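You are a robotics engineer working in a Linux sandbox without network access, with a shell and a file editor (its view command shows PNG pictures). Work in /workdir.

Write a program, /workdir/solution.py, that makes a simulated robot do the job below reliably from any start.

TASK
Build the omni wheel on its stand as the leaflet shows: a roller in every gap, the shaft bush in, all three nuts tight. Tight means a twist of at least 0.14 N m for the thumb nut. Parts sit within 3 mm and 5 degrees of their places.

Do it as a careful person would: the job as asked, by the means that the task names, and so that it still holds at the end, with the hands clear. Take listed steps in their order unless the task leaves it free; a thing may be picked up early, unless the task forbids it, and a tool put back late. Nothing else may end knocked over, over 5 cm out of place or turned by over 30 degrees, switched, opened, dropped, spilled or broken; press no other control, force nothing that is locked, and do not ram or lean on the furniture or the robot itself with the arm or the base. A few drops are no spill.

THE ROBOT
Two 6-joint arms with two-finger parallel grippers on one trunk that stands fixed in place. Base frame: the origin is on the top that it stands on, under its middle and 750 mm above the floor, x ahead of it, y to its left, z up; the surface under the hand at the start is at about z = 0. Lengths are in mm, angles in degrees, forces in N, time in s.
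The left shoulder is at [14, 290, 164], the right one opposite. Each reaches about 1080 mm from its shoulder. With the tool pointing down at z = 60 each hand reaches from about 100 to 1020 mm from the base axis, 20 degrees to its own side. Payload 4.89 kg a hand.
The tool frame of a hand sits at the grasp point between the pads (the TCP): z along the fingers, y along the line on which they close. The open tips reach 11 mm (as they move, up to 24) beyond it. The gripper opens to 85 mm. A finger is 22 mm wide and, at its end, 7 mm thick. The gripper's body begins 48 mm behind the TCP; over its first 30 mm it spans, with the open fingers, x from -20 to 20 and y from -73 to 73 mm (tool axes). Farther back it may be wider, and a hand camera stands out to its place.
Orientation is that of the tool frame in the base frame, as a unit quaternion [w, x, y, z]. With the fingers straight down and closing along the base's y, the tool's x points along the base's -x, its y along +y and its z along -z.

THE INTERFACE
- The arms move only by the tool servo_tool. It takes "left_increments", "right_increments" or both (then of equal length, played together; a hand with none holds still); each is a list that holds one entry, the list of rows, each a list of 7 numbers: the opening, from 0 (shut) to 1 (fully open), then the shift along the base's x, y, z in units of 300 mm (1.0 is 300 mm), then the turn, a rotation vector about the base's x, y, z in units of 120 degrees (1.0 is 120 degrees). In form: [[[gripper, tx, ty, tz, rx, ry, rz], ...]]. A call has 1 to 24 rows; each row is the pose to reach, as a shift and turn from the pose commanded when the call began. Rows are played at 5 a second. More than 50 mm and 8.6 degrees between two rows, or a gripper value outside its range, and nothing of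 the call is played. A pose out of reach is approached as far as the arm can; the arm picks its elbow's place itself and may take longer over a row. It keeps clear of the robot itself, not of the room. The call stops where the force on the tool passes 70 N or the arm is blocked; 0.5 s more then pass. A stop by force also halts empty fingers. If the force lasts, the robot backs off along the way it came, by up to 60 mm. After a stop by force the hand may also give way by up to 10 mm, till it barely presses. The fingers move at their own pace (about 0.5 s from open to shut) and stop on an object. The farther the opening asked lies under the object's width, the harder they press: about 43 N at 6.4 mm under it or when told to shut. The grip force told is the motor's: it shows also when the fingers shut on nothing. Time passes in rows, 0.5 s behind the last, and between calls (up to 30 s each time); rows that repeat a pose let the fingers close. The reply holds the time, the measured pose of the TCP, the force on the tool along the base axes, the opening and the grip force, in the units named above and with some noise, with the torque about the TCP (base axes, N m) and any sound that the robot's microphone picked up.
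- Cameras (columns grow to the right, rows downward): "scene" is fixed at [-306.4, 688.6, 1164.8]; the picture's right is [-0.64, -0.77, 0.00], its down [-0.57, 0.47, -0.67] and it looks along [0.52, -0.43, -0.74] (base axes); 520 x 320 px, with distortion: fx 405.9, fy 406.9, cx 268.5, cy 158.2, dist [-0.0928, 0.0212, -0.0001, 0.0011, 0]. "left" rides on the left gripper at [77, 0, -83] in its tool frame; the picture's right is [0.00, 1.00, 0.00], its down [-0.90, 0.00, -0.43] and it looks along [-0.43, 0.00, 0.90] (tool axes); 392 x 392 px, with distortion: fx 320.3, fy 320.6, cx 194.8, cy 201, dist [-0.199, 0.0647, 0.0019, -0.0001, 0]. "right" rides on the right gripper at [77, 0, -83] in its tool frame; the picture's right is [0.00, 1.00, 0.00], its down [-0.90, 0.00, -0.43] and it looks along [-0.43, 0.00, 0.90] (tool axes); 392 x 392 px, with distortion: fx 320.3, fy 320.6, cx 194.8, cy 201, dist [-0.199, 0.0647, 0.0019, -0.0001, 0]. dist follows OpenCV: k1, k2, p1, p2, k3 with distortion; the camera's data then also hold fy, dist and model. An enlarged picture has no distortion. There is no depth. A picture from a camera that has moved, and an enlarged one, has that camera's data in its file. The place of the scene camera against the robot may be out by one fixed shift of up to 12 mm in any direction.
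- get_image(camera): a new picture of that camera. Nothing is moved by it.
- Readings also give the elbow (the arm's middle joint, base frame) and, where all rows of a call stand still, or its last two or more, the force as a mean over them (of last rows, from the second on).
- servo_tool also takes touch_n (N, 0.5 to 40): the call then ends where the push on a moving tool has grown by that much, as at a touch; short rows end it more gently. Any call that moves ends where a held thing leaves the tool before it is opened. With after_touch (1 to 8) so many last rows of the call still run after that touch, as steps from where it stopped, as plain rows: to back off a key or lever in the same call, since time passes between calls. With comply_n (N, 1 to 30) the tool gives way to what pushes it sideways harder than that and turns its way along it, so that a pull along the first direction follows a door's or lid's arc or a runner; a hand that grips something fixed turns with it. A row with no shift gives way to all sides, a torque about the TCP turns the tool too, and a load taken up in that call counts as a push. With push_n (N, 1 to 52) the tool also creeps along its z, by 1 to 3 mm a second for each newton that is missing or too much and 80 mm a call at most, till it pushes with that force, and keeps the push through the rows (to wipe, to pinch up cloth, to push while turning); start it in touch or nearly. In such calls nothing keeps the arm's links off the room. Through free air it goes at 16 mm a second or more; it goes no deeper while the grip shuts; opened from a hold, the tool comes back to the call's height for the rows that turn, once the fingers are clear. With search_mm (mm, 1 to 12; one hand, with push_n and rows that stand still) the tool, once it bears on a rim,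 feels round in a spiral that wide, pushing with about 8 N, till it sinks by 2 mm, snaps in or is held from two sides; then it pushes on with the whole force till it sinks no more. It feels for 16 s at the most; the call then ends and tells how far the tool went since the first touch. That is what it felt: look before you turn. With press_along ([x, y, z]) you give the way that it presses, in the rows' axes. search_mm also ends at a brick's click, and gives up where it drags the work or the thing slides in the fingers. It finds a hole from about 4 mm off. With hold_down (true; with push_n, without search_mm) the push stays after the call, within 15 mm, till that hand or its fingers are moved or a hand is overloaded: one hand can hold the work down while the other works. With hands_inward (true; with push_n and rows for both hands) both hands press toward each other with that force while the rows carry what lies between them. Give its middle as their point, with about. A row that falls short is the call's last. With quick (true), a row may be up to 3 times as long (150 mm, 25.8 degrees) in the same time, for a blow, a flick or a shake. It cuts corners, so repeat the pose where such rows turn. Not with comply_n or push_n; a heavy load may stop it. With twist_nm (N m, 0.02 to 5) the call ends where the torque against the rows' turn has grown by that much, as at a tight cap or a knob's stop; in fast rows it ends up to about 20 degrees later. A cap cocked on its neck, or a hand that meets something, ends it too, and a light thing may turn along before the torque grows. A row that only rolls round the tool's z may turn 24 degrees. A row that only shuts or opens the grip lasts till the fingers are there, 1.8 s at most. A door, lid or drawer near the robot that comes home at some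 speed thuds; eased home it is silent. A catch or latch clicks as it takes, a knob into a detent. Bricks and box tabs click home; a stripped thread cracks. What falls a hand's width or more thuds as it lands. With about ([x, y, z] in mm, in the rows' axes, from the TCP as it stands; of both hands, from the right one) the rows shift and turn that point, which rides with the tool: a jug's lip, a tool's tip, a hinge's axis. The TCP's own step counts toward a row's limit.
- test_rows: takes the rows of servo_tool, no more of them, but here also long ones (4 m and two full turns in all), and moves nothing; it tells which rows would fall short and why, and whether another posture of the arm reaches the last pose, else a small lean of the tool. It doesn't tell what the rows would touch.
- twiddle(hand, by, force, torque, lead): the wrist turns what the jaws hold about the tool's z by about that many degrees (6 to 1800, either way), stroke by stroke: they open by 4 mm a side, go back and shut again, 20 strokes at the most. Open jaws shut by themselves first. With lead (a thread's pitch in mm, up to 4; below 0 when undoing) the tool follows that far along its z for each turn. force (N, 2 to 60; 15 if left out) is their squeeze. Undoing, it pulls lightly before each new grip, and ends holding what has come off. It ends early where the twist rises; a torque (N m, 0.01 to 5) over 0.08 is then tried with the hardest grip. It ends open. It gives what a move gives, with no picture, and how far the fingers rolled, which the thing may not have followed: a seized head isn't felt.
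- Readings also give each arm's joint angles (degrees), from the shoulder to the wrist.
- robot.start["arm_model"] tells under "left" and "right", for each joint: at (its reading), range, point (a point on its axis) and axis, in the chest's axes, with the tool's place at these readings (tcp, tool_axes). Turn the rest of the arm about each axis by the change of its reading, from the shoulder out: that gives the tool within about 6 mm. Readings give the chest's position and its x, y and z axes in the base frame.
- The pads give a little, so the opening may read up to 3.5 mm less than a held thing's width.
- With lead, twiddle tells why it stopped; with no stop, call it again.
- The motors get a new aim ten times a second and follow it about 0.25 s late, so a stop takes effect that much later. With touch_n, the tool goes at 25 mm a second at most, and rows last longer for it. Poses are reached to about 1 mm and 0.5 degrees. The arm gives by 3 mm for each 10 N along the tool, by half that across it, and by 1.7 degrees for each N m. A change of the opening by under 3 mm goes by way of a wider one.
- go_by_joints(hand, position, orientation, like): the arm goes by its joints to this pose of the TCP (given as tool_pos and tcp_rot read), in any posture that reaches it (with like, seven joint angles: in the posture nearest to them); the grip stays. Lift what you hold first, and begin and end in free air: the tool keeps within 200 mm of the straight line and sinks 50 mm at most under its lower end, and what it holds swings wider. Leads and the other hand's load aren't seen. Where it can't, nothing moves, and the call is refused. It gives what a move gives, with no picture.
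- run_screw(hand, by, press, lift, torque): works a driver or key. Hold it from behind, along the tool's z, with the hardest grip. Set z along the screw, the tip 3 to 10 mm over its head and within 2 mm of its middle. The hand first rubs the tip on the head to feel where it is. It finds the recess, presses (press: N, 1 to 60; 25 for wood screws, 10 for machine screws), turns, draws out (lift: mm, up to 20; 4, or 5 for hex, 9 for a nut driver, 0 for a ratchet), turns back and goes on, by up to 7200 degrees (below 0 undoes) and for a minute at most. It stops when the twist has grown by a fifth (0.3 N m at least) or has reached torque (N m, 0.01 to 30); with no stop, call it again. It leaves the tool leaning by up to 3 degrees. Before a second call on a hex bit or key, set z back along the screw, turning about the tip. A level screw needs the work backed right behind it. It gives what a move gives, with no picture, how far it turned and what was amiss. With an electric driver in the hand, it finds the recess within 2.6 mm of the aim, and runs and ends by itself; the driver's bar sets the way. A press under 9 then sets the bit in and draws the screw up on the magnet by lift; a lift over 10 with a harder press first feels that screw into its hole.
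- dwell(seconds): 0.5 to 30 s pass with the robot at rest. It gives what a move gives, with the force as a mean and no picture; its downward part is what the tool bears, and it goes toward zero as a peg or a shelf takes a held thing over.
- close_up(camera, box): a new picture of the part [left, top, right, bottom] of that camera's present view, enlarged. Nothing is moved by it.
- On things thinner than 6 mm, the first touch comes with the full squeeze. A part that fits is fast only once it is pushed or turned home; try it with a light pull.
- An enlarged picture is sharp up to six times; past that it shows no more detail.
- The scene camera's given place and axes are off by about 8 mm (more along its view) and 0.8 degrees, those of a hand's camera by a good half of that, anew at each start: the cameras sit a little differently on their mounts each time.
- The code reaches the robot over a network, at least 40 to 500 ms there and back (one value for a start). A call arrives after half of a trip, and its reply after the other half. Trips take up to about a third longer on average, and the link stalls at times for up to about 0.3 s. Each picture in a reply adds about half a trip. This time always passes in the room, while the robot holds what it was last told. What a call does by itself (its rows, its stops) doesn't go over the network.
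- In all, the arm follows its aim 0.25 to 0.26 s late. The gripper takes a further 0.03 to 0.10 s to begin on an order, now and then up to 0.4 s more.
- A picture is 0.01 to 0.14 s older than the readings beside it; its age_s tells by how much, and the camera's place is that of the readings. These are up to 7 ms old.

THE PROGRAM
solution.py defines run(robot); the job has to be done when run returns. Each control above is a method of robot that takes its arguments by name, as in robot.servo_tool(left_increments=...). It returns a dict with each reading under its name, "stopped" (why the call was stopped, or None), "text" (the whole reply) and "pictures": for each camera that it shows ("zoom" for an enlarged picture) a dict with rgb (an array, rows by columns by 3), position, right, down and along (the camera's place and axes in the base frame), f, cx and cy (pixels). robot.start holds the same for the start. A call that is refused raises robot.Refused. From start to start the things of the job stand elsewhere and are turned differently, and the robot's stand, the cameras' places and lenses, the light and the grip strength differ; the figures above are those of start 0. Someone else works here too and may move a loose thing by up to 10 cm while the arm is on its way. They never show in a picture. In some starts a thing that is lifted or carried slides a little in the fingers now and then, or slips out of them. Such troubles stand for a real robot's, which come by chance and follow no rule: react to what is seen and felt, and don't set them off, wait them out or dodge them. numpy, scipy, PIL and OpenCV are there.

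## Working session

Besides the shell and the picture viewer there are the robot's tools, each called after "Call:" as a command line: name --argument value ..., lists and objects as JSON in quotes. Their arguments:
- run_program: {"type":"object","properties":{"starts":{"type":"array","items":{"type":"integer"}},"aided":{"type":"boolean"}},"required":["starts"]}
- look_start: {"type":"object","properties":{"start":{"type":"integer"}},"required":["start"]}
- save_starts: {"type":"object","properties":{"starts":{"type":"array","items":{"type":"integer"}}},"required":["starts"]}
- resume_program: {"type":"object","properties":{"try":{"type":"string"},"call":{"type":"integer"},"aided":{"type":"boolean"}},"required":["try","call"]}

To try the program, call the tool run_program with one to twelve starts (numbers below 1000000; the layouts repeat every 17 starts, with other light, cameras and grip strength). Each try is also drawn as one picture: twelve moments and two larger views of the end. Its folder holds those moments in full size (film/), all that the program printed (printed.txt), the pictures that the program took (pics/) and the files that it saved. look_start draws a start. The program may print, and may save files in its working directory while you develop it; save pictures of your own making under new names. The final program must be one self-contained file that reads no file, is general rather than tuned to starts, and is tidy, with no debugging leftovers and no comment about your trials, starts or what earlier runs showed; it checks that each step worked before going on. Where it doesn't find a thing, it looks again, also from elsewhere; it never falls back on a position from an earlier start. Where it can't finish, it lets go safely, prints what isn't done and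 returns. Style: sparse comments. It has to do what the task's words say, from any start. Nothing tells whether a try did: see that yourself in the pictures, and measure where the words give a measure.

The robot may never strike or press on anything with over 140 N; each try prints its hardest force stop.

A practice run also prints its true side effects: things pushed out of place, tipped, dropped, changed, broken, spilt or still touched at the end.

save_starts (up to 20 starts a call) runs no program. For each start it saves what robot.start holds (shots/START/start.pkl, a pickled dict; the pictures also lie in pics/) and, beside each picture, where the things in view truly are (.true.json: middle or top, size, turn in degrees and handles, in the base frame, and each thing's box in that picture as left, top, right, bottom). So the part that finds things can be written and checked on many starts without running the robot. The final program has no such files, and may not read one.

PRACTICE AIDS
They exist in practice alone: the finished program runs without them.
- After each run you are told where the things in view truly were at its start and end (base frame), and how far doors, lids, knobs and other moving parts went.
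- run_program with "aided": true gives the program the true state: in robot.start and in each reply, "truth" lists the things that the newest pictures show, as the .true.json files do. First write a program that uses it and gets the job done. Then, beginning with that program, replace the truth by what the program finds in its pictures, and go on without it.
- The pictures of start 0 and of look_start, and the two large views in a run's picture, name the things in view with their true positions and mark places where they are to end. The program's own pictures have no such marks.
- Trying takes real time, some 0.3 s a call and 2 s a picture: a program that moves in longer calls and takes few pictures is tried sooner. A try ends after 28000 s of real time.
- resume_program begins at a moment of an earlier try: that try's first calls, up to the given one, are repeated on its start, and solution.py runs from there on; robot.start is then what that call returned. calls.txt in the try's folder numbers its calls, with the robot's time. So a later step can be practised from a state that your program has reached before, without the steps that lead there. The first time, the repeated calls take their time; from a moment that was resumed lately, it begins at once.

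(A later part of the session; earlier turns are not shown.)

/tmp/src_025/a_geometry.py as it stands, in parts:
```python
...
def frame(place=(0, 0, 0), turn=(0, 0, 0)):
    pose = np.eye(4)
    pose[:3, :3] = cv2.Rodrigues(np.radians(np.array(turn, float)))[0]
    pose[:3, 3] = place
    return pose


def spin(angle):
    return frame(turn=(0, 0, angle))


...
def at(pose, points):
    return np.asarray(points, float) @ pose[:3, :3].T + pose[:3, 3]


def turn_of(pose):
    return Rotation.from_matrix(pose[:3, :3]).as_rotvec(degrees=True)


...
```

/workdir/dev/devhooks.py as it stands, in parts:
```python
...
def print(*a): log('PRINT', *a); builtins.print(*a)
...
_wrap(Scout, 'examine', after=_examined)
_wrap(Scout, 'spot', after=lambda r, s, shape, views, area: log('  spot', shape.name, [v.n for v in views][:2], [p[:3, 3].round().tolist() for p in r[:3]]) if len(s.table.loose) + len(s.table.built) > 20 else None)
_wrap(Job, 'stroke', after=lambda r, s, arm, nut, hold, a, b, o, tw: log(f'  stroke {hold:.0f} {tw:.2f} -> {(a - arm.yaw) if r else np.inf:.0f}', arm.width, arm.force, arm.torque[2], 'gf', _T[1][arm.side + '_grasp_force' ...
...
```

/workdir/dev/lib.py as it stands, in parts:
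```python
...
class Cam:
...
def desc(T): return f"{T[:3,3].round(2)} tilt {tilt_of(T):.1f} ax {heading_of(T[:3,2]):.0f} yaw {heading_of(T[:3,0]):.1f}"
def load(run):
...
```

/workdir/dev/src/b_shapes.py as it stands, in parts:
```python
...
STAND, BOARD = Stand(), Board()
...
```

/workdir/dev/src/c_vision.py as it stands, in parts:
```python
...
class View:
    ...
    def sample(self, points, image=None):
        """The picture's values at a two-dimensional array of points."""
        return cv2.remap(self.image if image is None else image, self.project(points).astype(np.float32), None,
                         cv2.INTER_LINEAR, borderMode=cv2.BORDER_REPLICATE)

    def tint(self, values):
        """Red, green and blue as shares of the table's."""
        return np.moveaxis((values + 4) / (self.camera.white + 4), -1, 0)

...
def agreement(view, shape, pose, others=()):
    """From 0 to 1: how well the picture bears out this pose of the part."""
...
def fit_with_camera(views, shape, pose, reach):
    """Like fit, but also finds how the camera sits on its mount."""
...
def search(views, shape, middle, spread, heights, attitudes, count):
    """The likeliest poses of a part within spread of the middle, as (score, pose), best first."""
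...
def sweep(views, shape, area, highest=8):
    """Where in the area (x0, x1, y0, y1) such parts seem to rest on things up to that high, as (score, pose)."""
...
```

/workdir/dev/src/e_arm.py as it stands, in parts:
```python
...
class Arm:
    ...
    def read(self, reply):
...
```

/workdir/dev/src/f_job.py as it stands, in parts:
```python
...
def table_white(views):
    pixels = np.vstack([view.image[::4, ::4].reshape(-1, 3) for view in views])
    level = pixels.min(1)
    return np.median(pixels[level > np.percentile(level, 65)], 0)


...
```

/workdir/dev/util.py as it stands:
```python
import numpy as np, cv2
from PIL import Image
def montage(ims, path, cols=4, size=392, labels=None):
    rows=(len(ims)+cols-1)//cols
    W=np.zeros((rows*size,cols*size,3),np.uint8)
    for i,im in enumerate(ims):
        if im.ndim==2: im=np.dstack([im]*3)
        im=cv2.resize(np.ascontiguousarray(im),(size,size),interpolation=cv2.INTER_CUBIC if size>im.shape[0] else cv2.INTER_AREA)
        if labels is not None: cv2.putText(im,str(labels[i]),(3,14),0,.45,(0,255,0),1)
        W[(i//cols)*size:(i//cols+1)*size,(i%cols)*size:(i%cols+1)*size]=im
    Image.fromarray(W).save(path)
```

Call:
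run_program --starts '[60,62,63,66,67,68,69,70,71,72,73,74]'

```text
start 60: the program ran to its end; ended at 1260 s after 930 calls; force stops 0; side effects: none; picture: runs/026_start60/film.png
truly, at the start (base frame, mm): roller carrier middle [242.0, 329.0, 16.0], turned 92.0 degrees; rubber roller middle [450.0, -200.0, 22.0], turned -90.0 degrees; rubber roller middle [450.0, -252.0, 22.0], turned -90.0 degrees; rubber roller middle [450.0, -304.0, 22.0], turned -90.0 degrees; rubber roller middle [450.0, -356.0, 22.0], turned -90.0 degrees; rubber roller middle [450.0, -408.0, 22.0], turned -90.0 degrees; rubber roller middle [450.0, -460.0, 22.0], turned -90.0 degrees; carrier cover middle [448.0, 340.0, 13.0], turned 11.0 degrees; roller carrier middle [225.0, 121.0, 16.0], turned 169.0 degrees; rubber roller middle [365.0, -200.0, 22.0], turned -90.0 degrees; rubber roller middle [365.0, -252.0, 22.0], turned -90.0 degrees; rubber roller middle [365.0, -304.0, 22.0], turned -90.0 degrees; rubber roller middle [365.0, -356.0, 22.0], turned -90.0 degrees; rubber roller middle [365.0, -408.0, 22.0], turned -90.0 degrees; rubber roller middle [365.0, -460.0, 22.0], turned -90.0 degrees; carrier cover middle [459.0, 153.0, 13.0], turned -100.0 degrees
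truly, at the end (base frame, mm): roller carrier middle [329.0, -50.0, 42.0], turned 30.0 degrees; rubber roller middle [354.0, -92.0, 73.0], turned 120.0 degrees; rubber roller middle [378.0, -49.0, 73.0], turned 0.0 degrees; rubber roller middle [329.0, -100.0, 47.0], turned 91.0 degrees; rubber roller middle [353.0, -6.0, 72.0], turned 60.0 degrees; carrier cover middle [329.0, -50.0, 55.0], turned -90.0 degrees; roller carrier middle [329.0, -50.0, 68.0], turned 150.0 degrees; rubber roller middle [285.0, -24.0, 47.0], turned 150.0 degrees; rubber roller middle [304.0, -7.0, 72.0], turned -60.0 degrees; rubber roller middle [279.0, -49.0, 72.0], turned 1.0 degrees; rubber roller middle [304.0, -93.0, 72.0], turned 60.0 degrees; rubber roller middle [285.0, -75.0, 47.0], turned 30.0 degrees; carrier cover middle [329.0, -50.0, 81.0], turned -90.0 degrees; shaft bush middle [329.0, -50.0, 67.0], turned -167.0 degrees; thumb nut middle [315.0, -74.0, 93.0], turned -149.0 degrees; thumb nut middle [315.0, -26.0, 93.0], turned 38.0 degrees
The wheel is built.

start 62: the program ran to its end; ended at 432 s after 332 calls; force stops 0; side effects: none; picture: runs/026_start62/film.png
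truly, at the start (base frame, mm): roller carrier middle [278.0, 364.0, 16.0], turned -2.0 degrees; rubber roller middle [436.0, -218.0, 22.0], turned -88.0 degrees; rubber roller middle [437.0, -270.0, 22.0], turned -88.0 degrees; rubber roller middle [439.0, -322.0, 22.0], turned -88.0 degrees; rubber roller middle [440.0, -374.0, 22.0], turned -88.0 degrees; rubber roller middle [442.0, -426.0, 22.0], turned -88.0 degrees; rubber roller middle [444.0, -478.0, 22.0], turned -88.0 degrees; carrier cover middle [444.0, 299.0, 13.0], turned -100.0 degrees; roller carrier middle [208.0, 219.0, 16.0], turned 101.0 degrees; rubber roller middle [351.0, -221.0, 22.0], turned -88.0 degrees; rubber roller middle [352.0, -272.0, 22.0], turned -88.0 degrees; rubber roller middle [354.0, -324.0, 22.0], turned -88.0 degrees; rubber roller middle [355.0, -376.0, 22.0], turned -88.0 degrees; rubber roller middle [357.0, -428.0, 22.0], turned -88.0 degrees; rubber roller middle [359.0, -480.0, 22.0], turned -88.0 degrees; carrier cover middle [439.0, 143.0, 13.0], turned -60.0 degrees
truly, at the end (base frame, mm): roller carrier middle [330.0, -50.0, 42.0], turned -90.0 degrees; rubber roller middle [286.0, -75.0, 47.0], turned -149.0 degrees; rubber roller middle [437.0, -270.0, 22.0], turned -88.0 degrees; rubber roller middle [438.0, -323.0, 22.0], turned -88.0 degrees; rubber roller middle [440.0, -374.0, 22.0], turned -88.0 degrees; rubber roller middle [442.0, -426.0, 22.0], turned -88.0 degrees; rubber roller middle [444.0, -478.0, 22.0], turned -88.0 degrees; carrier cover middle [444.0, 299.0, 13.0], turned -100.0 degrees; roller carrier middle [208.0, 219.0, 16.0], turned 101.0 degrees; rubber roller middle [372.0, -24.0, 47.0], turned -150.0 degrees; rubber roller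 middle [352.0, -272.0, 22.0], turned -88.0 degrees; rubber roller middle [354.0, -324.0, 22.0], turned -88.0 degrees; rubber roller middle [287.0, -25.0, 47.0], turned -30.0 degrees; rubber roller middle [330.0, -99.0, 47.0], turned -90.0 degrees; rubber roller middle [329.0, 0.0, 47.0], turned 90.0 degrees; carrier cover middle [439.0, 143.0, 13.0], turned -60.0 degrees
roller: it slipped out; trying again
roller: it slipped out; trying again
              ~~~~~^^^^^^^^^^^^
TypeError: <lambda>() takes 5 positional arguments but 6 were given

start 63: the program ran to its end; ended at 547 s after 347 calls; force stops 0; side effects: none; picture: runs/026_start63/film.png
truly, at the start (base frame, mm): roller carrier middle [281.0, 408.0, 16.0], turned 95.0 degrees; rubber roller middle [450.0, -150.0, 22.0], turned -90.0 degrees; rubber roller middle [450.0, -202.0, 22.0], turned -90.0 degrees; rubber roller middle [450.0, -254.0, 22.0], turned -90.0 degrees; rubber roller middle [450.0, -306.0, 22.0], turned -90.0 degrees; rubber roller middle [450.0, -358.0, 22.0], turned -90.0 degrees; rubber roller middle [450.0, -410.0, 22.0], turned -90.0 degrees; carrier cover middle [444.0, 342.0, 13.0], turned -100.0 degrees; roller carrier middle [231.0, 219.0, 16.0], turned 52.0 degrees; rubber roller middle [365.0, -150.0, 22.0], turned -90.0 degrees; rubber roller middle [365.0, -202.0, 22.0], turned -90.0 degrees; rubber roller middle [365.0, -254.0, 22.0], turned -90.0 degrees; rubber roller middle [365.0, -306.0, 22.0], turned -90.0 degrees; rubber roller middle [365.0, -358.0, 22.0], turned -90.0 degrees; rubber roller middle [365.0, -410.0, 22.0], turned -90.0 degrees; carrier cover middle [439.0, 186.0, 13.0], turned -60.0 degrees
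truly, at the end (base frame, mm): roller carrier middle [330.0, 0.0, 42.0], turned 31.0 degrees; rubber roller middle [450.0, -150.0, 22.0], turned -90.0 degrees; rubber roller middle [374.0, 25.0, 47.0], turned -149.0 degrees; rubber roller middle [450.0, -254.0, 22.0], turned -90.0 degrees; rubber roller middle [450.0, -306.0, 22.0], turned -90.0 degrees; rubber roller middle [450.0, -358.0, 22.0], turned -90.0 degrees; rubber roller middle [287.0, 24.0, 47.0], turned -29.0 degrees; carrier cover middle [359.0, 306.0, 13.0], turned -97.0 degrees; roller carrier middle [231.0, 219.0, 16.0], turned 52.0 degrees; rubber roller middle [287.0, -25.0, 47.0], turned -150.0 degrees; rubber roller middle [365.0, -202.0, 22.0], turned -90.0 degrees; rubber roller middle [330.0, 50.0, 47.0], turned -90.0 degrees; rubber roller middle [365.0, -306.0, 22.0], turned -90.0 degrees; rubber roller middle [330.0, -50.0, 47.0], turned 90.0 degrees; rubber roller middle [374.0, -25.0, 47.0], turned -29.0 degrees; carrier cover middle [439.0, 186.0, 13.0], turned -60.0 degrees
blue carrier: it slipped out; trying again
grey cover: it has been moved; trying again
              ~~~~~^^^^^^^^^^^^
TypeError: <lambda>() takes 5 positional arguments but 6 were given

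start 66: the program ran to its end; ended at 1221 s after 885 calls; force stops 0; side effects: none; picture: runs/026_start66/film.png
truly, at the start (base frame, mm): roller carrier middle [241.0, 385.0, 16.0], turned 121.0 degrees; rubber roller middle [450.0, -200.0, 22.0], turned -90.0 degrees; rubber roller middle [450.0, -252.0, 22.0], turned -90.0 degrees; rubber roller middle [450.0, -304.0, 22.0], turned -90.0 degrees; rubber roller middle [450.0, -356.0, 22.0], turned -90.0 degrees; rubber roller middle [450.0, -408.0, 22.0], turned -90.0 degrees; rubber roller middle [450.0, -460.0, 22.0], turned -90.0 degrees; carrier cover middle [431.0, 340.0, 13.0], turned -94.0 degrees; roller carrier middle [211.0, 165.0, 16.0], turned -161.0 degrees; rubber roller middle [365.0, -200.0, 22.0], turned -90.0 degrees; rubber roller middle [365.0, -252.0, 22.0], turned -90.0 degrees; rubber roller middle [365.0, -304.0, 22.0], turned -90.0 degrees; rubber roller middle [365.0, -356.0, 22.0], turned -90.0 degrees; rubber roller middle [365.0, -408.0, 22.0], turned -90.0 degrees; rubber roller middle [365.0, -460.0, 22.0], turned -90.0 degrees; carrier cover middle [441.0, 184.0, 13.0], turned -54.0 degrees
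truly, at the end (base frame, mm): roller carrier middle [329.0, -50.0, 42.0], turned 150.0 degrees; rubber roller middle [329.0, -100.0, 47.0], turned 90.0 degrees; rubber roller middle [286.0, -76.0, 47.0], turned 30.0 degrees; carrier cover middle [329.0, -50.0, 55.0], turned -90.0 degrees; roller carrier middle [329.0, -50.0, 68.0], turned 150.0 degrees; rubber roller middle [304.0, -94.0, 72.0], turned -120.0 degrees; rubber roller middle [354.0, -94.0, 72.0], turned 120.0 degrees; carrier cover middle [329.0, -50.0, 81.0], turned -90.0 degrees; shaft bush middle [329.0, -50.0, 67.0], turned 93.0 degrees; thumb nut middle [315.0, -75.0, 93.0], turned -164.0 degrees; drink bottle cap middle [631.0, -514.0, 228.0], turned -65.0 degrees; wheel parts board middle [360.0, -330.0, 12.0], turned -90.0 degrees; drink bottle middle [631.0, -514.0, 118.0], turned -65.0 degrees; wheel parts board middle [357.0, 257.0, 4.0], turned -86.0 degrees; wheel leaflet middle [635.0, 320.0, 133.0], turned -90.0 degrees; block middle [663.0, -391.0, 38.0], turned -57.0 degrees
The wheel is built.

start 67: the program ran to its end; ended at 1295 s after 857 calls; force stops 0; side effects: none; picture: runs/026_start67/film.png
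truly, at the start (base frame, mm): roller carrier middle [279.0, 441.0, 15.0], turned -32.0 degrees; rubber roller middle [450.0, -150.0, 22.0], turned -90.0 degrees; rubber roller middle [450.0, -202.0, 22.0], turned -90.0 degrees; rubber roller middle [450.0, -254.0, 22.0], turned -90.0 degrees; rubber roller middle [450.0, -306.0, 22.0], turned -90.0 degrees; rubber roller middle [450.0, -358.0, 22.0], turned -90.0 degrees; rubber roller middle [450.0, -410.0, 22.0], turned -90.0 degrees; carrier cover middle [440.0, 358.0, 13.0], turned -98.0 degrees; roller carrier middle [220.0, 170.0, 16.0], turned 124.0 degrees; rubber roller middle [365.0, -150.0, 22.0], turned -90.0 degrees; rubber roller middle [365.0, -202.0, 22.0], turned -90.0 degrees; rubber roller middle [365.0, -254.0, 22.0], turned -90.0 degrees; rubber roller middle [365.0, -306.0, 22.0], turned -90.0 degrees; rubber roller middle [365.0, -358.0, 22.0], turned -90.0 degrees; rubber roller middle [365.0, -410.0, 22.0], turned -90.0 degrees; carrier cover middle [440.0, 202.0, 13.0], turned -58.0 degrees
truly, at the end (base frame, mm): roller carrier middle [329.0, 0.0, 42.0], turned -91.0 degrees; rubber roller middle [328.0, -50.0, 47.0], turned -91.0 degrees; rubber roller middle [305.0, 43.0, 72.0], turned -60.0 degrees; rubber roller middle [286.0, 25.0, 47.0], turned -30.0 degrees; rubber roller middle [373.0, 24.0, 47.0], turned 29.0 degrees; carrier cover middle [329.0, -1.0, 55.0], turned 149.0 degrees; roller carrier middle [329.0, -1.0, 68.0], turned 150.0 degrees; rubber roller middle [355.0, 42.0, 72.0], turned -120.0 degrees; rubber roller middle [354.0, -44.0, 73.0], turned -61.0 degrees; rubber roller middle [285.0, -25.0, 47.0], turned -151.0 degrees; rubber roller middle [304.0,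 -44.0, 73.0], turned 59.0 degrees; rubber roller middle [330.0, 50.0, 47.0], turned 90.0 degrees; carrier cover middle [329.0, -1.0, 81.0], turned -90.0 degrees; shaft bush middle [329.0, 0.0, 67.0], turned 102.0 degrees; thumb nut middle [316.0, 24.0, 93.0], turned -3.0 degrees; thumb nut middle [315.0, -25.0, 93.0], turned 178.0 degrees
The wheel is built.

start 68: the program ran to its end; ended at 603 s after 481 calls; force stops 0; side effects: none; picture: runs/026_start68/film.png
truly, at the start (base frame, mm): roller carrier middle [199.0, 302.0, 16.0], turned 50.0 degrees; rubber roller middle [400.0, -150.0, 22.0], turned -90.0 degrees; rubber roller middle [400.0, -202.0, 22.0], turned -90.0 degrees; rubber roller middle [400.0, -254.0, 22.0], turned -90.0 degrees; rubber roller middle [400.0, -306.0, 22.0], turned -90.0 degrees; rubber roller middle [400.0, -358.0, 22.0], turned -90.0 degrees; rubber roller middle [400.0, -410.0, 22.0], turned -90.0 degrees; carrier cover middle [400.0, 349.0, 13.0], turned -79.0 degrees; roller carrier middle [402.0, 169.0, 16.0], turned 166.0 degrees; rubber roller middle [315.0, -150.0, 22.0], turned -90.0 degrees; rubber roller middle [315.0, -202.0, 22.0], turned -90.0 degrees; rubber roller middle [315.0, -254.0, 22.0], turned -90.0 degrees; rubber roller middle [315.0, -306.0, 22.0], turned -90.0 degrees; rubber roller middle [315.0, -358.0, 22.0], turned -90.0 degrees; rubber roller middle [315.0, -410.0, 22.0], turned -90.0 degrees; carrier cover middle [439.0, -19.0, 5.0], turned -90.0 degrees
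truly, at the end (base frame, mm): roller carrier middle [280.0, -1.0, 42.0], turned 30.0 degrees; rubber roller middle [330.0, 0.0, 73.0], turned -180.0 degrees; rubber roller middle [255.0, 44.0, 73.0], turned -60.0 degrees; rubber roller middle [306.0, 44.0, 73.0], turned -120.0 degrees; rubber roller middle [255.0, -43.0, 73.0], turned 60.0 degrees; rubber roller middle [400.0, -357.0, 22.0], turned -90.0 degrees; rubber roller middle [280.0, 49.0, 47.0], turned 90.0 degrees; carrier cover middle [280.0, -1.0, 55.0], turned -90.0 degrees; roller carrier middle [280.0, 0.0, 68.0], turned 150.0 degrees; rubber roller middle [323.0, -26.0, 47.0], turned 149.0 degrees; rubber roller middle [237.0, 25.0, 47.0], turned 149.0 degrees; rubber roller middle [230.0, 0.0, 73.0], turned 0.0 degrees; rubber roller middle [281.0, -51.0, 47.0], turned 90.0 degrees; carrier cover middle [439.0, -19.0, 5.0], turned -90.0 degrees; shaft bush middle [257.0, -320.0, 39.0], turned -8.0 degrees; thumb nut middle [150.0, -99.0, 8.0], turned 86.0 degrees
              ~~~~~^^^^^^^^^^^^
TypeError: <lambda>() takes 5 positional arguments but 6 were given

start 69: the program ran to its end; ended at 289 s after 167 calls; force stops 0; side effects: none; picture: runs/026_start69/film.png
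truly, at the start (base frame, mm): roller carrier middle [239.0, 355.0, 16.0], turned 2.0 degrees; rubber roller middle [450.0, -200.0, 22.0], turned -90.0 degrees; rubber roller middle [450.0, -252.0, 22.0], turned -90.0 degrees; rubber roller middle [450.0, -304.0, 22.0], turned -90.0 degrees; rubber roller middle [450.0, -356.0, 22.0], turned -90.0 degrees; rubber roller middle [450.0, -408.0, 22.0], turned -90.0 degrees; rubber roller middle [450.0, -460.0, 22.0], turned -90.0 degrees; carrier cover middle [420.0, 387.0, 13.0], turned -73.0 degrees; roller carrier middle [209.0, 157.0, 16.0], turned -84.0 degrees; rubber roller middle [365.0, -200.0, 22.0], turned -90.0 degrees; rubber roller middle [365.0, -252.0, 22.0], turned -90.0 degrees; rubber roller middle [365.0, -304.0, 22.0], turned -90.0 degrees; rubber roller middle [365.0, -356.0, 22.0], turned -90.0 degrees; rubber roller middle [365.0, -408.0, 22.0], turned -90.0 degrees; rubber roller middle [365.0, -460.0, 22.0], turned -90.0 degrees; carrier cover middle [443.0, 166.0, 13.0], turned -16.0 degrees
truly, at the end (base frame, mm): roller carrier middle [239.0, 355.0, 16.0], turned 2.0 degrees; rubber roller middle [450.0, -200.0, 22.0], turned -90.0 degrees; rubber roller middle [450.0, -252.0, 22.0], turned -90.0 degrees; rubber roller middle [450.0, -304.0, 22.0], turned -90.0 degrees; rubber roller middle [450.0, -356.0, 22.0], turned -90.0 degrees; rubber roller middle [450.0, -408.0, 22.0], turned -90.0 degrees; rubber roller middle [450.0, -460.0, 22.0], turned -90.0 degrees; carrier cover middle [420.0, 387.0, 13.0], turned -73.0 degrees; roller carrier middle [209.0, 157.0, 16.0], turned -84.0 degrees; rubber roller middle [365.0, -200.0, 22.0], turned -90.0 degrees; rubber roller middle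 [365.0, -252.0, 22.0], turned -90.0 degrees; rubber roller middle [365.0, -304.0, 22.0], turned -90.0 degrees; rubber roller middle [365.0, -356.0, 22.0], turned -90.0 degrees; rubber roller middle [365.0, -408.0, 22.0], turned -90.0 degrees; rubber roller middle [365.0, -460.0, 22.0], turned -90.0 degrees; carrier cover middle [443.0, 166.0, 13.0], turned -16.0 degrees
Not finished: the stand was not found. Still to do: blue carrier, roller, roller, roller, roller, roller, roller, grey cover, orange carrier, roller, roller, roller, roller, roller, roller, white cover, bush, nut, nut, nut.

start 70: the program ran to its end; ended at 926 s after 580 calls; force stops 0; side effects: none; picture: runs/026_start70/film.png
truly, at the start (base frame, mm): roller carrier middle [278.0, 414.0, 16.0], turned -74.0 degrees; rubber roller middle [450.0, -100.0, 22.0], turned -90.0 degrees; rubber roller middle [450.0, -152.0, 22.0], turned -90.0 degrees; rubber roller middle [450.0, -204.0, 22.0], turned -90.0 degrees; rubber roller middle [450.0, -256.0, 22.0], turned -90.0 degrees; rubber roller middle [450.0, -308.0, 22.0], turned -90.0 degrees; rubber roller middle [450.0, -360.0, 22.0], turned -90.0 degrees; carrier cover middle [430.0, 425.0, 13.0], turned -94.0 degrees; roller carrier middle [243.0, 249.0, 16.0], turned 25.0 degrees; rubber roller middle [365.0, -152.0, 22.0], turned -90.0 degrees; rubber roller middle [365.0, -204.0, 22.0], turned -90.0 degrees; rubber roller middle [365.0, -256.0, 22.0], turned -90.0 degrees; rubber roller middle [365.0, -308.0, 22.0], turned -90.0 degrees; rubber roller middle [365.0, -360.0, 22.0], turned -90.0 degrees; carrier cover middle [436.0, 248.0, 13.0], turned -73.0 degrees; shaft bush middle [442.0, -437.0, 31.0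], turned -60.0 degrees
truly, at the end (base frame, mm): roller carrier middle [330.0, 49.0, 42.0], turned -90.0 degrees; rubber roller middle [306.0, 93.0, 73.0], turned -60.0 degrees; rubber roller middle [286.0, 75.0, 47.0], turned 150.0 degrees; rubber roller middle [305.0, 6.0, 73.0], turned -120.0 degrees; rubber roller middle [356.0, 6.0, 73.0], turned 119.0 degrees; rubber roller middle [280.0, 50.0, 73.0], turned 0.0 degrees; carrier cover middle [330.0, 50.0, 55.0], turned 150.0 degrees; roller carrier middle [330.0, 49.0, 68.0], turned 30.0 degrees; rubber roller middle [330.0, 99.0, 47.0], turned -90.0 degrees; rubber roller middle [355.0, 92.0, 73.0], turned -120.0 degrees; rubber roller middle [380.0, 49.0, 73.0], turned 0.0 degrees; carrier cover middle [330.0, 50.0, 81.0], turned -90.0 degrees; shaft bush middle [330.0, 49.0, 67.0], turned 16.0 degrees; thumb nut middle [317.0, -147.0, 16.0], turned 111.0 degrees; thumb nut middle [344.0, -44.0, 8.0], turned -162.0 degrees; thumb nut middle [196.0, -244.0, 8.0], turned 115.0 degrees
              ~~~~~^^^^^^^^^^^^
TypeError: <lambda>() takes 5 positional arguments but 6 were given

start 71: the program ran to its end; ended at 412 s after 303 calls; force stops 0; side effects: none; picture: runs/026_start71/film.png
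truly, at the start (base frame, mm): roller carrier middle [232.0, 397.0, 16.0], turned -131.0 degrees; rubber roller middle [432.0, -206.0, 22.0], turned -88.0 degrees; rubber roller middle [435.0, -258.0, 22.0], turned -88.0 degrees; rubber roller middle [437.0, -310.0, 22.0], turned -88.0 degrees; rubber roller middle [439.0, -361.0, 22.0], turned -88.0 degrees; rubber roller middle [441.0, -413.0, 22.0], turned -88.0 degrees; rubber roller middle [444.0, -465.0, 22.0], turned -88.0 degrees; carrier cover middle [416.0, 418.0, 11.0], turned 178.0 degrees; roller carrier middle [247.0, 240.0, 16.0], turned 2.0 degrees; rubber roller middle [347.0, -209.0, 22.0], turned -88.0 degrees; rubber roller middle [350.0, -261.0, 22.0], turned -88.0 degrees; rubber roller middle [352.0, -313.0, 22.0], turned -88.0 degrees; rubber roller middle [354.0, -365.0, 22.0], turned -88.0 degrees; rubber roller middle [356.0, -417.0, 22.0], turned -88.0 degrees; rubber roller middle [359.0, -469.0, 22.0], turned -88.0 degrees; carrier cover middle [442.0, 166.0, 13.0], turned -57.0 degrees
truly, at the end (base frame, mm): roller carrier middle [330.0, -50.0, 42.0], turned -91.0 degrees; rubber roller middle [373.0, -26.0, 47.0], turned -150.0 degrees; rubber roller middle [331.0, 0.0, 47.0], turned -91.0 degrees; rubber roller middle [437.0, -310.0, 22.0], turned -88.0 degrees; rubber roller middle [373.0, -76.0, 47.0], turned -30.0 degrees; rubber roller middle [441.0, -413.0, 22.0], turned -88.0 degrees; rubber roller middle [444.0, -465.0, 22.0], turned -88.0 degrees; carrier cover middle [373.0, 163.0, 22.0], turned 159.0 degrees; roller carrier middle [247.0, 240.0, 16.0], turned 2.0 degrees; rubber roller middle [329.0, -100.0, 47.0], turned -91.0 degrees; rubber roller middle [350.0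, -261.0, 22.0], turned -88.0 degrees; rubber roller middle [352.0, -313.0, 22.0], turned -88.0 degrees; rubber roller middle [287.0, -75.0, 47.0], turned 30.0 degrees; rubber roller middle [356.0, -417.0, 22.0], turned -88.0 degrees; rubber roller middle [287.0, -25.0, 47.0], turned -30.0 degrees; carrier cover middle [442.0, 166.0, 13.0], turned -57.0 degrees
grey cover: it slipped out; trying again
              ~~~~~^^^^^^^^^^^^
TypeError: <lambda>() takes 5 positional arguments but 6 were given

start 72: the program ran to its end; ended at 1244 s after 869 calls; force stops 0; side effects: none; picture: runs/026_start72/film.png
truly, at the start (base frame, mm): roller carrier middle [228.0, 332.0, 16.0], turned 161.0 degrees; rubber roller middle [453.0, -194.0, 22.0], turned -93.0 degrees; rubber roller middle [450.0, -246.0, 22.0], turned -93.0 degrees; rubber roller middle [447.0, -298.0, 22.0], turned -93.0 degrees; rubber roller middle [444.0, -350.0, 22.0], turned -93.0 degrees; rubber roller middle [441.0, -402.0, 22.0], turned -93.0 degrees; rubber roller middle [438.0, -454.0, 22.0], turned -93.0 degrees; carrier cover middle [440.0, 308.0, 13.0], turned -98.0 degrees; roller carrier middle [234.0, 152.0, 16.0], turned -88.0 degrees; rubber roller middle [368.0, -189.0, 22.0], turned -93.0 degrees; rubber roller middle [365.0, -241.0, 22.0], turned -93.0 degrees; rubber roller middle [362.0, -293.0, 22.0], turned -93.0 degrees; rubber roller middle [359.0, -345.0, 22.0], turned -93.0 degrees; rubber roller middle [356.0, -397.0, 22.0], turned -93.0 degrees; rubber roller middle [353.0, -449.0, 22.0], turned -93.0 degrees; carrier cover middle [440.0, 152.0, 13.0], turned -58.0 degrees
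truly, at the end (base frame, mm): roller carrier middle [329.0, -50.0, 42.0], turned 150.0 degrees; rubber roller middle [279.0, -50.0, 73.0], turned -180.0 degrees; rubber roller middle [287.0, -25.0, 47.0], turned 150.0 degrees; rubber roller middle [304.0, -94.0, 73.0], turned -120.0 degrees; rubber roller middle [354.0, -93.0, 72.0], turned 120.0 degrees; carrier cover middle [329.0, -50.0, 55.0], turned -90.0 degrees; roller carrier middle [329.0, -50.0, 68.0], turned -90.0 degrees; rubber roller middle [330.0, -1.0, 47.0], turned -90.0 degrees; rubber roller middle [304.0, -7.0, 73.0], turned -60.0 degrees; rubber roller middle [353.0, -7.0, 73.0], turned -120.0 degrees; rubber roller middle [329.0, -100.0, 47.0], turned 90.0 degrees; rubber roller middle [287.0, -75.0, 47.0], turned 30.0 degrees; carrier cover middle [329.0, -50.0, 81.0], turned -90.0 degrees; shaft bush middle [329.0, -50.0, 67.0], turned 122.0 degrees; thumb nut middle [315.0, -26.0, 93.0], turned 40.0 degrees; thumb nut middle [315.0, -75.0, 93.0], turned -107.0 degrees
The wheel is built.

start 73: the program ran to its end; ended at 1629 s after 1053 calls; force stops 0; side effects: none; picture: runs/026_start73/film.png
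truly, at the start (base frame, mm): roller carrier middle [264.0, 429.0, 16.0], turned -97.0 degrees; rubber roller middle [450.0, -150.0, 22.0], turned -90.0 degrees; rubber roller middle [450.0, -202.0, 22.0], turned -90.0 degrees; rubber roller middle [450.0, -254.0, 22.0], turned -90.0 degrees; rubber roller middle [450.0, -306.0, 22.0], turned -90.0 degrees; rubber roller middle [450.0, -358.0, 22.0], turned -90.0 degrees; rubber roller middle [450.0, -410.0, 22.0], turned -90.0 degrees; carrier cover middle [435.0, 380.0, 13.0], turned -97.0 degrees; roller carrier middle [205.0, 202.0, 16.0], turned -32.0 degrees; rubber roller middle [365.0, -150.0, 22.0], turned -90.0 degrees; rubber roller middle [365.0, -202.0, 22.0], turned -90.0 degrees; rubber roller middle [365.0, -254.0, 22.0], turned -90.0 degrees; rubber roller middle [365.0, -306.0, 22.0], turned -90.0 degrees; rubber roller middle [365.0, -358.0, 22.0], turned -90.0 degrees; rubber roller middle [365.0, -410.0, 22.0], turned -90.0 degrees; carrier cover middle [437.0, 224.0, 13.0], turned -57.0 degrees
truly, at the end (base frame, mm): roller carrier middle [329.0, 0.0, 42.0], turned 150.0 degrees; rubber roller middle [354.0, -43.0, 72.0], turned -60.0 degrees; carrier cover middle [329.0, 0.0, 55.0], turned 150.0 degrees; roller carrier middle [329.0, 0.0, 68.0], turned -90.0 degrees; rubber roller middle [286.0, -26.0, 47.0], turned -150.0 degrees; rubber roller middle [305.0, -43.0, 73.0], turned -120.0 degrees; rubber roller middle [329.0, -50.0, 47.0], turned -90.0 degrees; carrier cover middle [329.0, 0.0, 81.0], turned -90.0 degrees; shaft bush middle [329.0, 0.0, 67.0], turned 34.0 degrees; thumb nut middle [316.0, -25.0, 93.0], turned 1.0 degrees; drink bottle cap middle [631.0, -464.0,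 228.0], turned -65.0 degrees; drink bottle middle [631.0, -464.0, 118.0], turned -65.0 degrees; wheel parts board middle [356.0, 300.0, 4.0], turned -89.0 degrees; wheel parts board middle [360.0, -280.0, 12.0], turned -90.0 degrees; wheel leaflet middle [635.0, 370.0, 133.0], turned -90.0 degrees; block middle [637.0, -319.0, 38.0], turned -67.0 degrees
roller: it does not go in; trying again
roller: it does not go in; trying again
The wheel is built.

start 74: the program ran to its end; ended at 1244 s after 884 calls; force stops 0; side effects: none; picture: runs/026_start74/film.png
truly, at the start (base frame, mm): roller carrier middle [210.0, 334.0, 15.0], turned -107.0 degrees; rubber roller middle [455.0, -219.0, 22.0], turned -95.0 degrees; rubber roller middle [451.0, -271.0, 22.0], turned -95.0 degrees; rubber roller middle [446.0, -323.0, 22.0], turned -95.0 degrees; rubber roller middle [442.0, -375.0, 22.0], turned -95.0 degrees; rubber roller middle [438.0, -427.0, 22.0], turned -95.0 degrees; rubber roller middle [433.0, -478.0, 22.0], turned -95.0 degrees; carrier cover middle [431.0, 344.0, 13.0], turned 152.0 degrees; roller carrier middle [297.0, 167.0, 16.0], turned -107.0 degrees; rubber roller middle [370.0, -212.0, 22.0], turned -95.0 degrees; rubber roller middle [366.0, -264.0, 22.0], turned -95.0 degrees; rubber roller middle [362.0, -316.0, 22.0], turned -95.0 degrees; rubber roller middle [357.0, -368.0, 22.0], turned -95.0 degrees; rubber roller middle [353.0, -419.0, 22.0], turned -95.0 degrees; rubber roller middle [349.0, -471.0, 22.0], turned -95.0 degrees; carrier cover middle [446.0, 126.0, 13.0], turned -86.0 degrees
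truly, at the end (base frame, mm): roller carrier middle [330.0, -50.0, 42.0], turned -91.0 degrees; rubber roller middle [279.0, -50.0, 73.0], turned -180.0 degrees; rubber roller middle [286.0, -74.0, 47.0], turned -151.0 degrees; rubber roller middle [304.0, -7.0, 72.0], turned 120.0 degrees; rubber roller middle [354.0, -7.0, 72.0], turned 60.0 degrees; rubber roller middle [329.0, -100.0, 47.0], turned 89.0 degrees; carrier cover middle [329.0, -50.0, 55.0], turned 149.0 degrees; roller carrier middle [329.0, -50.0, 68.0], turned -90.0 degrees; rubber roller middle [304.0, -93.0, 73.0], turned 60.0 degrees; rubber roller middle [379.0, -50.0, 72.0], turned 0.0 degrees; rubber roller middle [354.0, -94.0, 72.0], turned 120.0 degrees; carrier cover middle [329.0, -50.0, 81.0], turned -90.0 degrees; shaft bush middle [329.0, -50.0, 67.0], turned -85.0 degrees; thumb nut middle [316.0, -74.0, 93.0], turned 72.0 degrees; thumb nut middle [358.0, -50.0, 93.0], turned 63.0 degrees; thumb nut middle [316.0, -26.0, 93.0], turned -83.0 degrees
nut: it has been moved; trying again
The wheel is built.
```

```bash
cd /workdir/dev && sed -i "s/lambda r, s, shape, views, area: log/lambda r, s, shape, views, *a: log/" devhooks.py && cut -c1-200 ../runs/026_start69/log.txt | head -30; for s in 68 70; do echo "== $s"; grep -v "      <" ../runs/026_start$s/log.txt | grep -E "map (nut|roller)|examine" | cut -c1-170 | awk '/map/{print} !/map/{a[n++]=$0} END{for(i=n-2;i<n;i++)print a[i]}' | grep -vE "map roller.*tilt (89|90|88|91)"; done
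```

```text
[165 284s] PRINT Not finished: the stand was not found. Still to do: blue carrier, roller, roller, roller, roller, roller, roller, grey cover, orange carrier, roller, roller, roller, roller, roller, r
[167 289s] END real 244
== 68
[81 99s]   map nut [148.84 -99.05   6.36] tilt 8.3 ax 30 yaw -0.3
[81 99s]   map nut [ 286.9  -477.14    5.2 ] tilt 1.7 ax -101 yaw -0.0
[81 99s]   map nut [ 451.62 -398.     14.  ] tilt 0.6 ax 37 yaw -0.0
[81 99s]   map roller [ 399.7  -409.52   21.41] tilt 92.5 ax 1 yaw -179.3
[81 99s]   map roller [ 399.74 -253.94   20.38] tilt 92.2 ax 0 yaw 175.1
[81 99s]   map roller [ 399.56 -201.8    22.7 ] tilt 92.1 ax -0 yaw 172.6
[469 594s]   examine right roller [ 315.8 -327.2   11.3] 10 [466, 469] -> None score 0.00
[475 598s]   examine right roller [ 315.8 -327.2   20. ] 45 [472, 475] -> None score 0.00
== 70
[80 127s]   map nut [343.76 -44.98   6.05] tilt 3.3 ax -170 yaw 0.0
[80 127s]   map nut [ 316.01 -147.42   14.68] tilt 3.2 ax -57 yaw 0.2
[80 127s]   map nut [ 195.98 -244.42    8.01] tilt 1.7 ax -23 yaw -0.0
[80 127s]   map roller [ 363.53 -256.49   19.19] tilt 87.1 ax 1 yaw -0.9
[80 127s]   map roller [ 449.24 -152.39   22.16] tilt 92.0 ax -0 yaw 179.7
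[568 910s]   examine right nut [343.8 -45.   20. ] 45 [565, 568] -> [344.5  -44.29   8.51] tilt 1.1 ax 115 yaw 119.5 score 0.77
[574 918s]   examine right nut [344.5 -44.3   8.5] 10 [571, 574] -> [345.26 -44.41   7.32] tilt 1.8 ax -100 yaw -0.0 score 0.44
```

```bash
cd /workdir/runs && grep -B26 -A16 -m1 "does not go in" 026_start73/log.txt | grep -v test_rows | cut -c1-230 | sed 's/stopped in row/row/; s/(right hand): the force on the tool changed by as much as was asked; the commanded pose now//'
```

```text
[330 499s]   fit pick orange carrier [330] [205.32 201.36  22.94] tilt 8.2 ax -177 yaw -62.2 d [0.29 0.84 0.18] [-0.1  0.1  0. ] score 0.86
[333 504s]   grip 64.0 -> 73.2 [205.53 199.71  30.25] err [-0.41 -0.55  0.51] F [-0.2  0.4  1.3]
[337 510s]   fit measure_load orange carrier [337] [330.57  -0.79 123.79] tilt 0.6 ax 49 yaw -120.1 d [-0.1   0.48 -0.11] [-0.2  0.3  0.1] score 0.80
[340 517s]   grip 80.2 -> 80.4 [329.63  -2.79  82.85] err [-0.16  0.37 -0.42] F [-0.3  0.6 -0.2]
[345 524s]   fit check_seated orange carrier [342, 345] [330.08  -0.33  75.81] tilt 0.8 ax -171 yaw -0.4 d [-0.36  0.45 -0.19] [ 0.1 -0.8 -0.2] score 0.69
[345 524s] === STEP 10 roller real 668
[354 538s]   examine right roller [ 449.7 -306.8   21.7] 10 [351, 354] -> [ 451.01 -306.26   22.07] tilt 90.2 ax -0 yaw -94.0 score 0.79
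[355 538s]   plan seat pick [  0.  -0. -90.] put [ 0.  0. -0.] [-27.15   0.    -0.  ]
[358 542s]   fit pick roller [358] [ 450.26 -306.37   22.07] tilt 89.8 ax 0 yaw 3.7 d [-0.75 -0.11  0.  ] [ 0.  -0.2  0.2] score 0.82
[361 547s]   grip 21.0 -> 30.2 [ 448.84 -308.46   48.18] err [-1.26 -1.92 -0.9 ] F [ 2.2 -0.4  2.2]
[365 553s]   fit measure_load roller [365] [377.91  -2.83  98.66] tilt 89.9 ax 89 yaw 118.2 d [-0.   -1.08  0.01] [-0.1  0.   0. ] score 0.86
[367 557s]       < servo_tool {'touch_n': 6} row 5  l | STOP [380.7, -3.0, 112.3] [1.7, -0.2, 1.3] 30.2
[369 558s]   fit measure_load roller [369] [376.91  -3.26  96.65] tilt 90.0 ax 89 yaw 160.8 d [0.02 0.17 0.01] [-0.1  0.   0. ] score 0.86
[371 562s]       < servo_tool {'touch_n': 6} row 5  l | STOP [381.7, -3.0, 111.9] [0.1, 0.8, 2.7] 30.2
[373 563s]   fit measure_load roller [373] [379.23  -2.49  96.77] tilt 90.1 ax 89 yaw -124.6 d [-0.01 -0.07 -0.  ] [-0.1  0.   0. ] score 0.85
[375 567s]       < servo_tool {'touch_n': 6} row 6  l | STOP [383.2, -2.3, 111.1] [0.4, 0.4, 0.6] 30.2
[377 568s]   fit measure_load roller [377] [381.17  -1.11  97.69] tilt 90.1 ax 89 yaw -108.8 d [0.03 0.03 0.01] [-0.1  0.   0.1] score 0.87
[379 572s]       < servo_tool {'touch_n': 6} row 8  l | STOP [380.5, -0.5, 104.4] [-0.4, -1.1, 0.1] 30.2
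[381 574s]   fit measure_load roller [381] [378.83  -1.5   97.67] tilt 90.2 ax 89 yaw -103.7 d [-0.02 -0.03 -0.01] [-0.1  0.   0. ] score 0.82
[383 577s]       < servo_tool {'touch_n': 6} row 6  l | STOP [381.5, -2.1, 110.6] [-0.3, 1.3, 0.0] 30.2
[385 578s]   fit measure_load roller [385] [379.35  -1.98  97.98] tilt 90.3 ax 89 yaw -98.6 d [0. 0. 0.] [-0.1  0.   0. ] score 0.85
[387 582s]       < servo_tool {'touch_n': 6} row 6  l | STOP [380.1, -3.0, 112.4] [1.2, 0.2, 0.5] 30.2
[389 583s]   fit measure_load roller [389] [378.65  -2.83  95.98] tilt 90.3 ax 89 yaw -97.2 d [-0. -0. -0.] [-0.  0. -0.] score 0.84
[391 587s]       < servo_tool {'touch_n': 6} row 6  l | STOP [381.9, -2.8, 111.6] [0.1, 0.8, 1.2] 30.2
[393 588s]   fit measure_load roller [393] [379.04  -1.96  95.87] tilt 90.3 ax 89 yaw -98.0 d [0.01 0.   0.  ] [-0.  0.  0.] score 0.81
[395 592s]       < servo_tool {'touch_n': 6} row 8  l | STOP [382.6, -2.2, 104.1] [0.4, 0.1, 1.8] 30.2
[396 594s] PRINT roller: it does not go in; trying again
[399 601s]       < servo_tool {'touch_n': 4} row 10   | STOP [449.7, -307.4, 51.3] [0.8, -0.8, 0.9] 30.2
[400 603s]   grip 42.2 -> 42.7 [ 450.14 -307.86   50.88] err [-0.12 -1.49  0.  ] F [ 0.3 -0.5 -0.1]
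[407 610s]   examine right roller [ 450.3 -306.4   22.1] 10 [404, 407] -> [ 450.21 -306.96   21.56] tilt 91.0 ax -180 yaw -84.7 score 0.77
[408 610s]   plan seat pick [  0.   0. -90.] put [ 0.  0. -0.] [-27.15   0.     0.  ]
[411 613s]   fit pick roller [411] [ 450.14 -306.89   21.61] tilt 90.3 ax -180 yaw -11.1 d [-0.08  0.07  0.04] [-0.1 -0.3 -0.4] score 0.83
[414 618s]   grip 21.0 -> 30.0 [ 449.64 -307.76   50.68] err [-0.44 -0.79  1.8 ] F [-1.1 -0.3  2.6]
[418 625s]   fit measure_load roller [418] [378.8   -0.69 102.33] tilt 89.7 ax -91 yaw -91.3 d [ 0.17 -0.13  0.08] [-0.  0.  0.] score 0.86
[420 628s]       < servo_tool {'touch_n': 6} row 6  l | STOP [379.4, -1.9, 113.5] [0.2, -0.3, -0.9] 30.0
[422 630s]   fit measure_load roller [422] [379.48  -3.26  96.82] tilt 89.7 ax -91 yaw -90.9 d [-0.02  0.   -0.01] [-0.  0.  0.] score 0.85
[424 634s]       < servo_tool {'touch_n': 6} row 9  l | STOP [380.2, -1.7, 106.4] [0.1, 0.6, 0.0] 30.0
[426 636s]   fit measure_load roller [426] [381.12  -1.92  97.85] tilt 89.6 ax -91 yaw -89.4 d [ 0.02 -0.    0.01] [-0.  0.  0.] score 0.86
[428 640s]       < servo_tool {'touch_n': 6} row 9  l | STOP [381.8, 0.7, 106.1] [0.2, 0.2, 1.0] 30.0
[430 641s]   fit measure_load roller [430] [381.91   1.    96.74] tilt 89.6 ax -91 yaw -90.6 d [ 0. -0.  0.] [-0.  0.  0.] score 0.85
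[432 645s]       < servo_tool {'touch_n': 6} row 8  l | STOP [381.4, 1.5, 105.6] [0.0, -2.6, -0.5] 30.0
[434 647s]   fit measure_load roller [434] [380.08   1.81  97.19] tilt 89.9 ax -91 yaw -57.6 d [-0.02 -0.23 -0.01] [ 0. -0. -0.] score 0.81
[436 651s]       < servo_tool {'touch_n': 6} row 9  l | STOP [380.8, 0.9, 106.0] [-0.7, 0.6, 0.0] 30.0
```

```bash
cd /workdir/dev && cat > t20.py <<'E'
from lib import *
import sys
V=load(sys.argv[1]); K=sorted(V); print([(k,V[k].r['hand'][0]) for k in K[12:30]])
O=[V[k] for k in K[:12]]
for h in ('left','right'):
    vs=[v for v in O if v.r['hand']==h]; w=table_white(vs); print(h,w)
    c=Cam(); c.white=w
    for v in V.values():
        if v.r['hand']==h: v.camera=c
g=sweep(O,STAND,(150,550,-200,200))[:3]
for s,p in g: print(s,desc(p))
for views in ([V[k] for k in K[12:18]],[V[k] for k in K[18:24]]):
  if views[0].r['target'] is None: break
  for reach in (20,10,30):
    views[0].camera.error=frame()
    stand,_=fit_with_camera(views,STAND,g[0][1],reach)
    stand=max((stand@spin(y) for y in (0,90,180,270)),key=lambda p:sum(agreement(v,STAND,p) for v in views))
    stand,score=fit_with_camera(views,STAND,stand,2)
    print(desc(stand),round(score,2),np.array([agreement(v,STAND,stand) for v in views]),views[0].camera.error[:3,3],turn_of(views[0].camera.error))
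  for v in views:
    sp=at(stand,STAND.spots); print(v.n,v.tint(v.sample(sp[None]))[:,0].T.ravel())
montage([v.rgb for v in O[:2]+O[6:8]],'/tmp/s.png',4,330,['']*4)
E
python3 t20.py 026_start69
```

```text
[(32, 'l'), (36, 'l'), (40, 'l'), (44, 'l'), (48, 'l'), (52, 'l'), (59, 'l'), (61, 'l'), (63, 'l'), (65, 'l'), (67, 'l'), (69, 'l'), (73, 'r'), (75, 'r'), (77, 'r'), (79, 'r'), (81, 'r'), (83, 'r')]
left [254.46 254.46 254.45]
right [182.67 179.66 178.93]
0.47573408 [330.59 -48.2   34.  ] tilt 0.0 ax 0 yaw 0.0
[329.87 -49.92  33.86] tilt 0.2 ax -75 yaw -0.6 0.14 [0.14 0.08 0.16 0.14 0.11 0.17] [ 2.99  7.52 -6.67] [ 0.67 -0.44  0.6 ]
[329.87 -49.92  33.86] tilt 0.2 ax -75 yaw -0.6 0.14 [0.14 0.08 0.16 0.14 0.11 0.17] [ 2.99  7.52 -6.67] [ 0.67 -0.44  0.6 ]
[329.87 -49.92  33.86] tilt 0.2 ax -75 yaw -0.6 0.14 [0.14 0.08 0.16 0.14 0.11 0.17] [ 3.    7.53 -6.68] [ 0.68 -0.44  0.6 ]
32 [0.75 0.75 0.78 0.77 0.78 0.8  0.78 0.79 0.81 0.89 0.9  0.92]
36 [0.99 0.99 1.   1.   1.   1.   1.   1.   1.   0.98 0.98 1.  ]
40 [0.7  0.71 0.74 0.8  0.8  0.83 0.9  0.89 0.91 0.79 0.79 0.82]
44 [0.69 0.71 0.73 0.69 0.7  0.73 0.69 0.7  0.72 0.75 0.77 0.8 ]
48 [0.78 0.78 0.78 0.66 0.66 0.69 0.67 0.67 0.71 0.73 0.74 0.76]
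52 [0.63 0.63 0.66 0.65 0.66 0.68 0.71 0.71 0.72 0.72 0.72 0.75]
```

View /tmp/s.png

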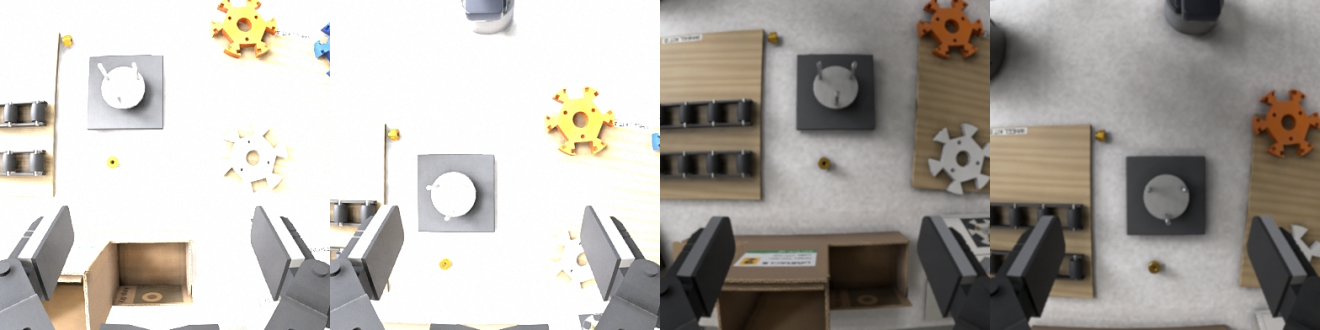

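```bash
cd /workdir/dev && python3 - <<'E'
from lib import *
import re
seen={}
for d in sorted(glob.glob('../runs/*/state1.z')):
    s=int(re.search(r'start(\d+)',d).group(1))
    try: st=pickle.loads(zlib.decompress(open(d,'rb').read()))
    except Exception as e: continue
    seen[s]=[(a['white'],a['first_picture']['rgb']) for a in st['arms'] if a.get('first_picture') is not None]
for s in sorted(seen,key=lambda s:(s%17,s)):
    print(s%17,s,' | '.join(f"{w[1]:.0f} first mean {im.mean():.0f} med {np.median(im):.0f} p90 {np.percentile(im,90):.0f} p98 {np.percentile(im,98):.0f}" for w,im in seen[s]))
E
ls ../runs/026_start69/pics | head -8; ls ../shots | tr '\n' ' '
```

```text
0 17 143 first mean 82 med 72 p90 165 p98 180 | 151 first mean 84 med 78 p90 178 p98 202
0 51 144 first mean 84 med 73 p90 169 p98 192 | 166 first mean 92 med 84 p90 189 p98 203
0 68 137 first mean 83 med 71 p90 181 p98 205 | 163 first mean 91 med 76 p90 199 p98 222
1 18 140 first mean 98 med 101 p90 170 p98 196 | 171 first mean 86 med 70 p90 182 p98 212
1 35 143 first mean 87 med 85 p90 166 p98 182 | 181 first mean 101 med 83 p90 219 p98 245
1 52 145 first mean 96 med 94 p90 179 p98 204 | 165 first mean 99 med 86 p90 209 p98 253
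2 2 
2 53 154 first mean 84 med 90 p90 150 p98 159 | 149 first mean 80 med 70 p90 165 p98 187
2 70 179 first mean 115 med 131 p90 187 p98 205 | 180 first mean 94 med 85 p90 204 p98 222
3 37 152 first mean 112 med 122 p90 179 p98 187 | 187 first mean 108 med 93 p90 217 p98 228
3 71 138 first mean 98 med 116 p90 149 p98 163 | 151 first mean 80 med 72 p90 163 p98 178
4 38 177 first mean 96 med 86 p90 187 p98 208 | 191 first mean 105 med 92 p90 225 p98 241
4 55 145 first mean 83 med 76 p90 163 p98 180 | 155 first mean 85 med 71 p90 170 p98 189
4 72 158 first mean 96 med 86 p90 186 p98 196 | 185 first mean 101 med 89 p90 204 p98 218
5 22 149 first mean 95 med 102 p90 155 p98 166 | 151 first mean 79 med 70 p90 157 p98 190
5 39 144 first mean 89 med 99 p90 140 p98 149 | 178 first mean 88 med 74 p90 188 p98 204
5 56 143 first mean 90 med 92 p90 153 p98 167 | 169 first mean 90 med 74 p90 194 p98 214
5 73 151 first mean 90 med 91 p90 164 p98 171 | 164 first mean 81 med 68 p90 185 p98 203
6 40 143 first mean 82 med 84 p90 138 p98 153 | 150 first mean 78 med 66 p90 181 p98 197
6 74 164 first mean 103 med 107 p90 182 p98 203 | 187 first mean 93 med 78 p90 193 p98 210
7 41 168 first mean 103 med 116 p90 176 p98 193 | 199 first mean 107 med 95 p90 216 p98 253
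8 42 179 first mean 119 med 137 p90 190 p98 200 | 175 first mean 98 med 87 p90 193 p98 223
9 60 125 first mean 75 med 81 p90 128 p98 137 | 150 first mean 90 med 78 p90 184 p98 207
10 61 123 first mean 70 med 67 p90 131 p98 140 | 170 first mean 87 med 76 p90 189 p98 201
11 45 190 first mean 117 med 133 p90 179 p98 193 | 177 first mean 104 med 90 p90 212 p98 229
11 62 139 first mean 77 med 79 p90 143 p98 163 | 171 first mean 86 med 68 p90 191 p98 208
12 63 157 first mean 99 med 110 p90 168 p98 184 | 154 first mean 82 med 69 p90 173 p98 194
13 47 139 first mean 82 med 84 p90 142 p98 158 | 162 first mean 78 med 68 p90 158 p98 178
14 48 168 first mean 102 med 90 p90 203 p98 220 | 204 first mean 99 med 85 p90 214 p98 241
14 65 149 first mean 110 med 112 p90 186 p98 194 | 141 first mean 64 med 57 p90 143 p98 160
15 32 138 first mean 84 med 76 p90 164 p98 187 | 140 first mean 75 med 61 p90 156 p98 182
15 49 125 first mean 86 med 92 p90 143 p98 152 | 158 first mean 85 med 77 p90 170 p98 189
15 66 172 first mean 109 med 115 p90 186 p98 198 | 154 first mean 81 med 68 p90 169 p98 182
16 50 138 first mean 79 med 77 p90 148 p98 163 | 131 first mean 70 med 59 p90 152 p98 164
16 67 161 first mean 99 med 75 p90 219 p98 252 | 155 first mean 84 med 64 p90 168 p98 182
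000_left.json
000_left.png
000_right.json
000_right.png
000_scene.json
000_scene.png
005_left.json
005_left.png
0 1 10 11 12 13 14 15 16 2 3 4 5 6 7 8 9 
```

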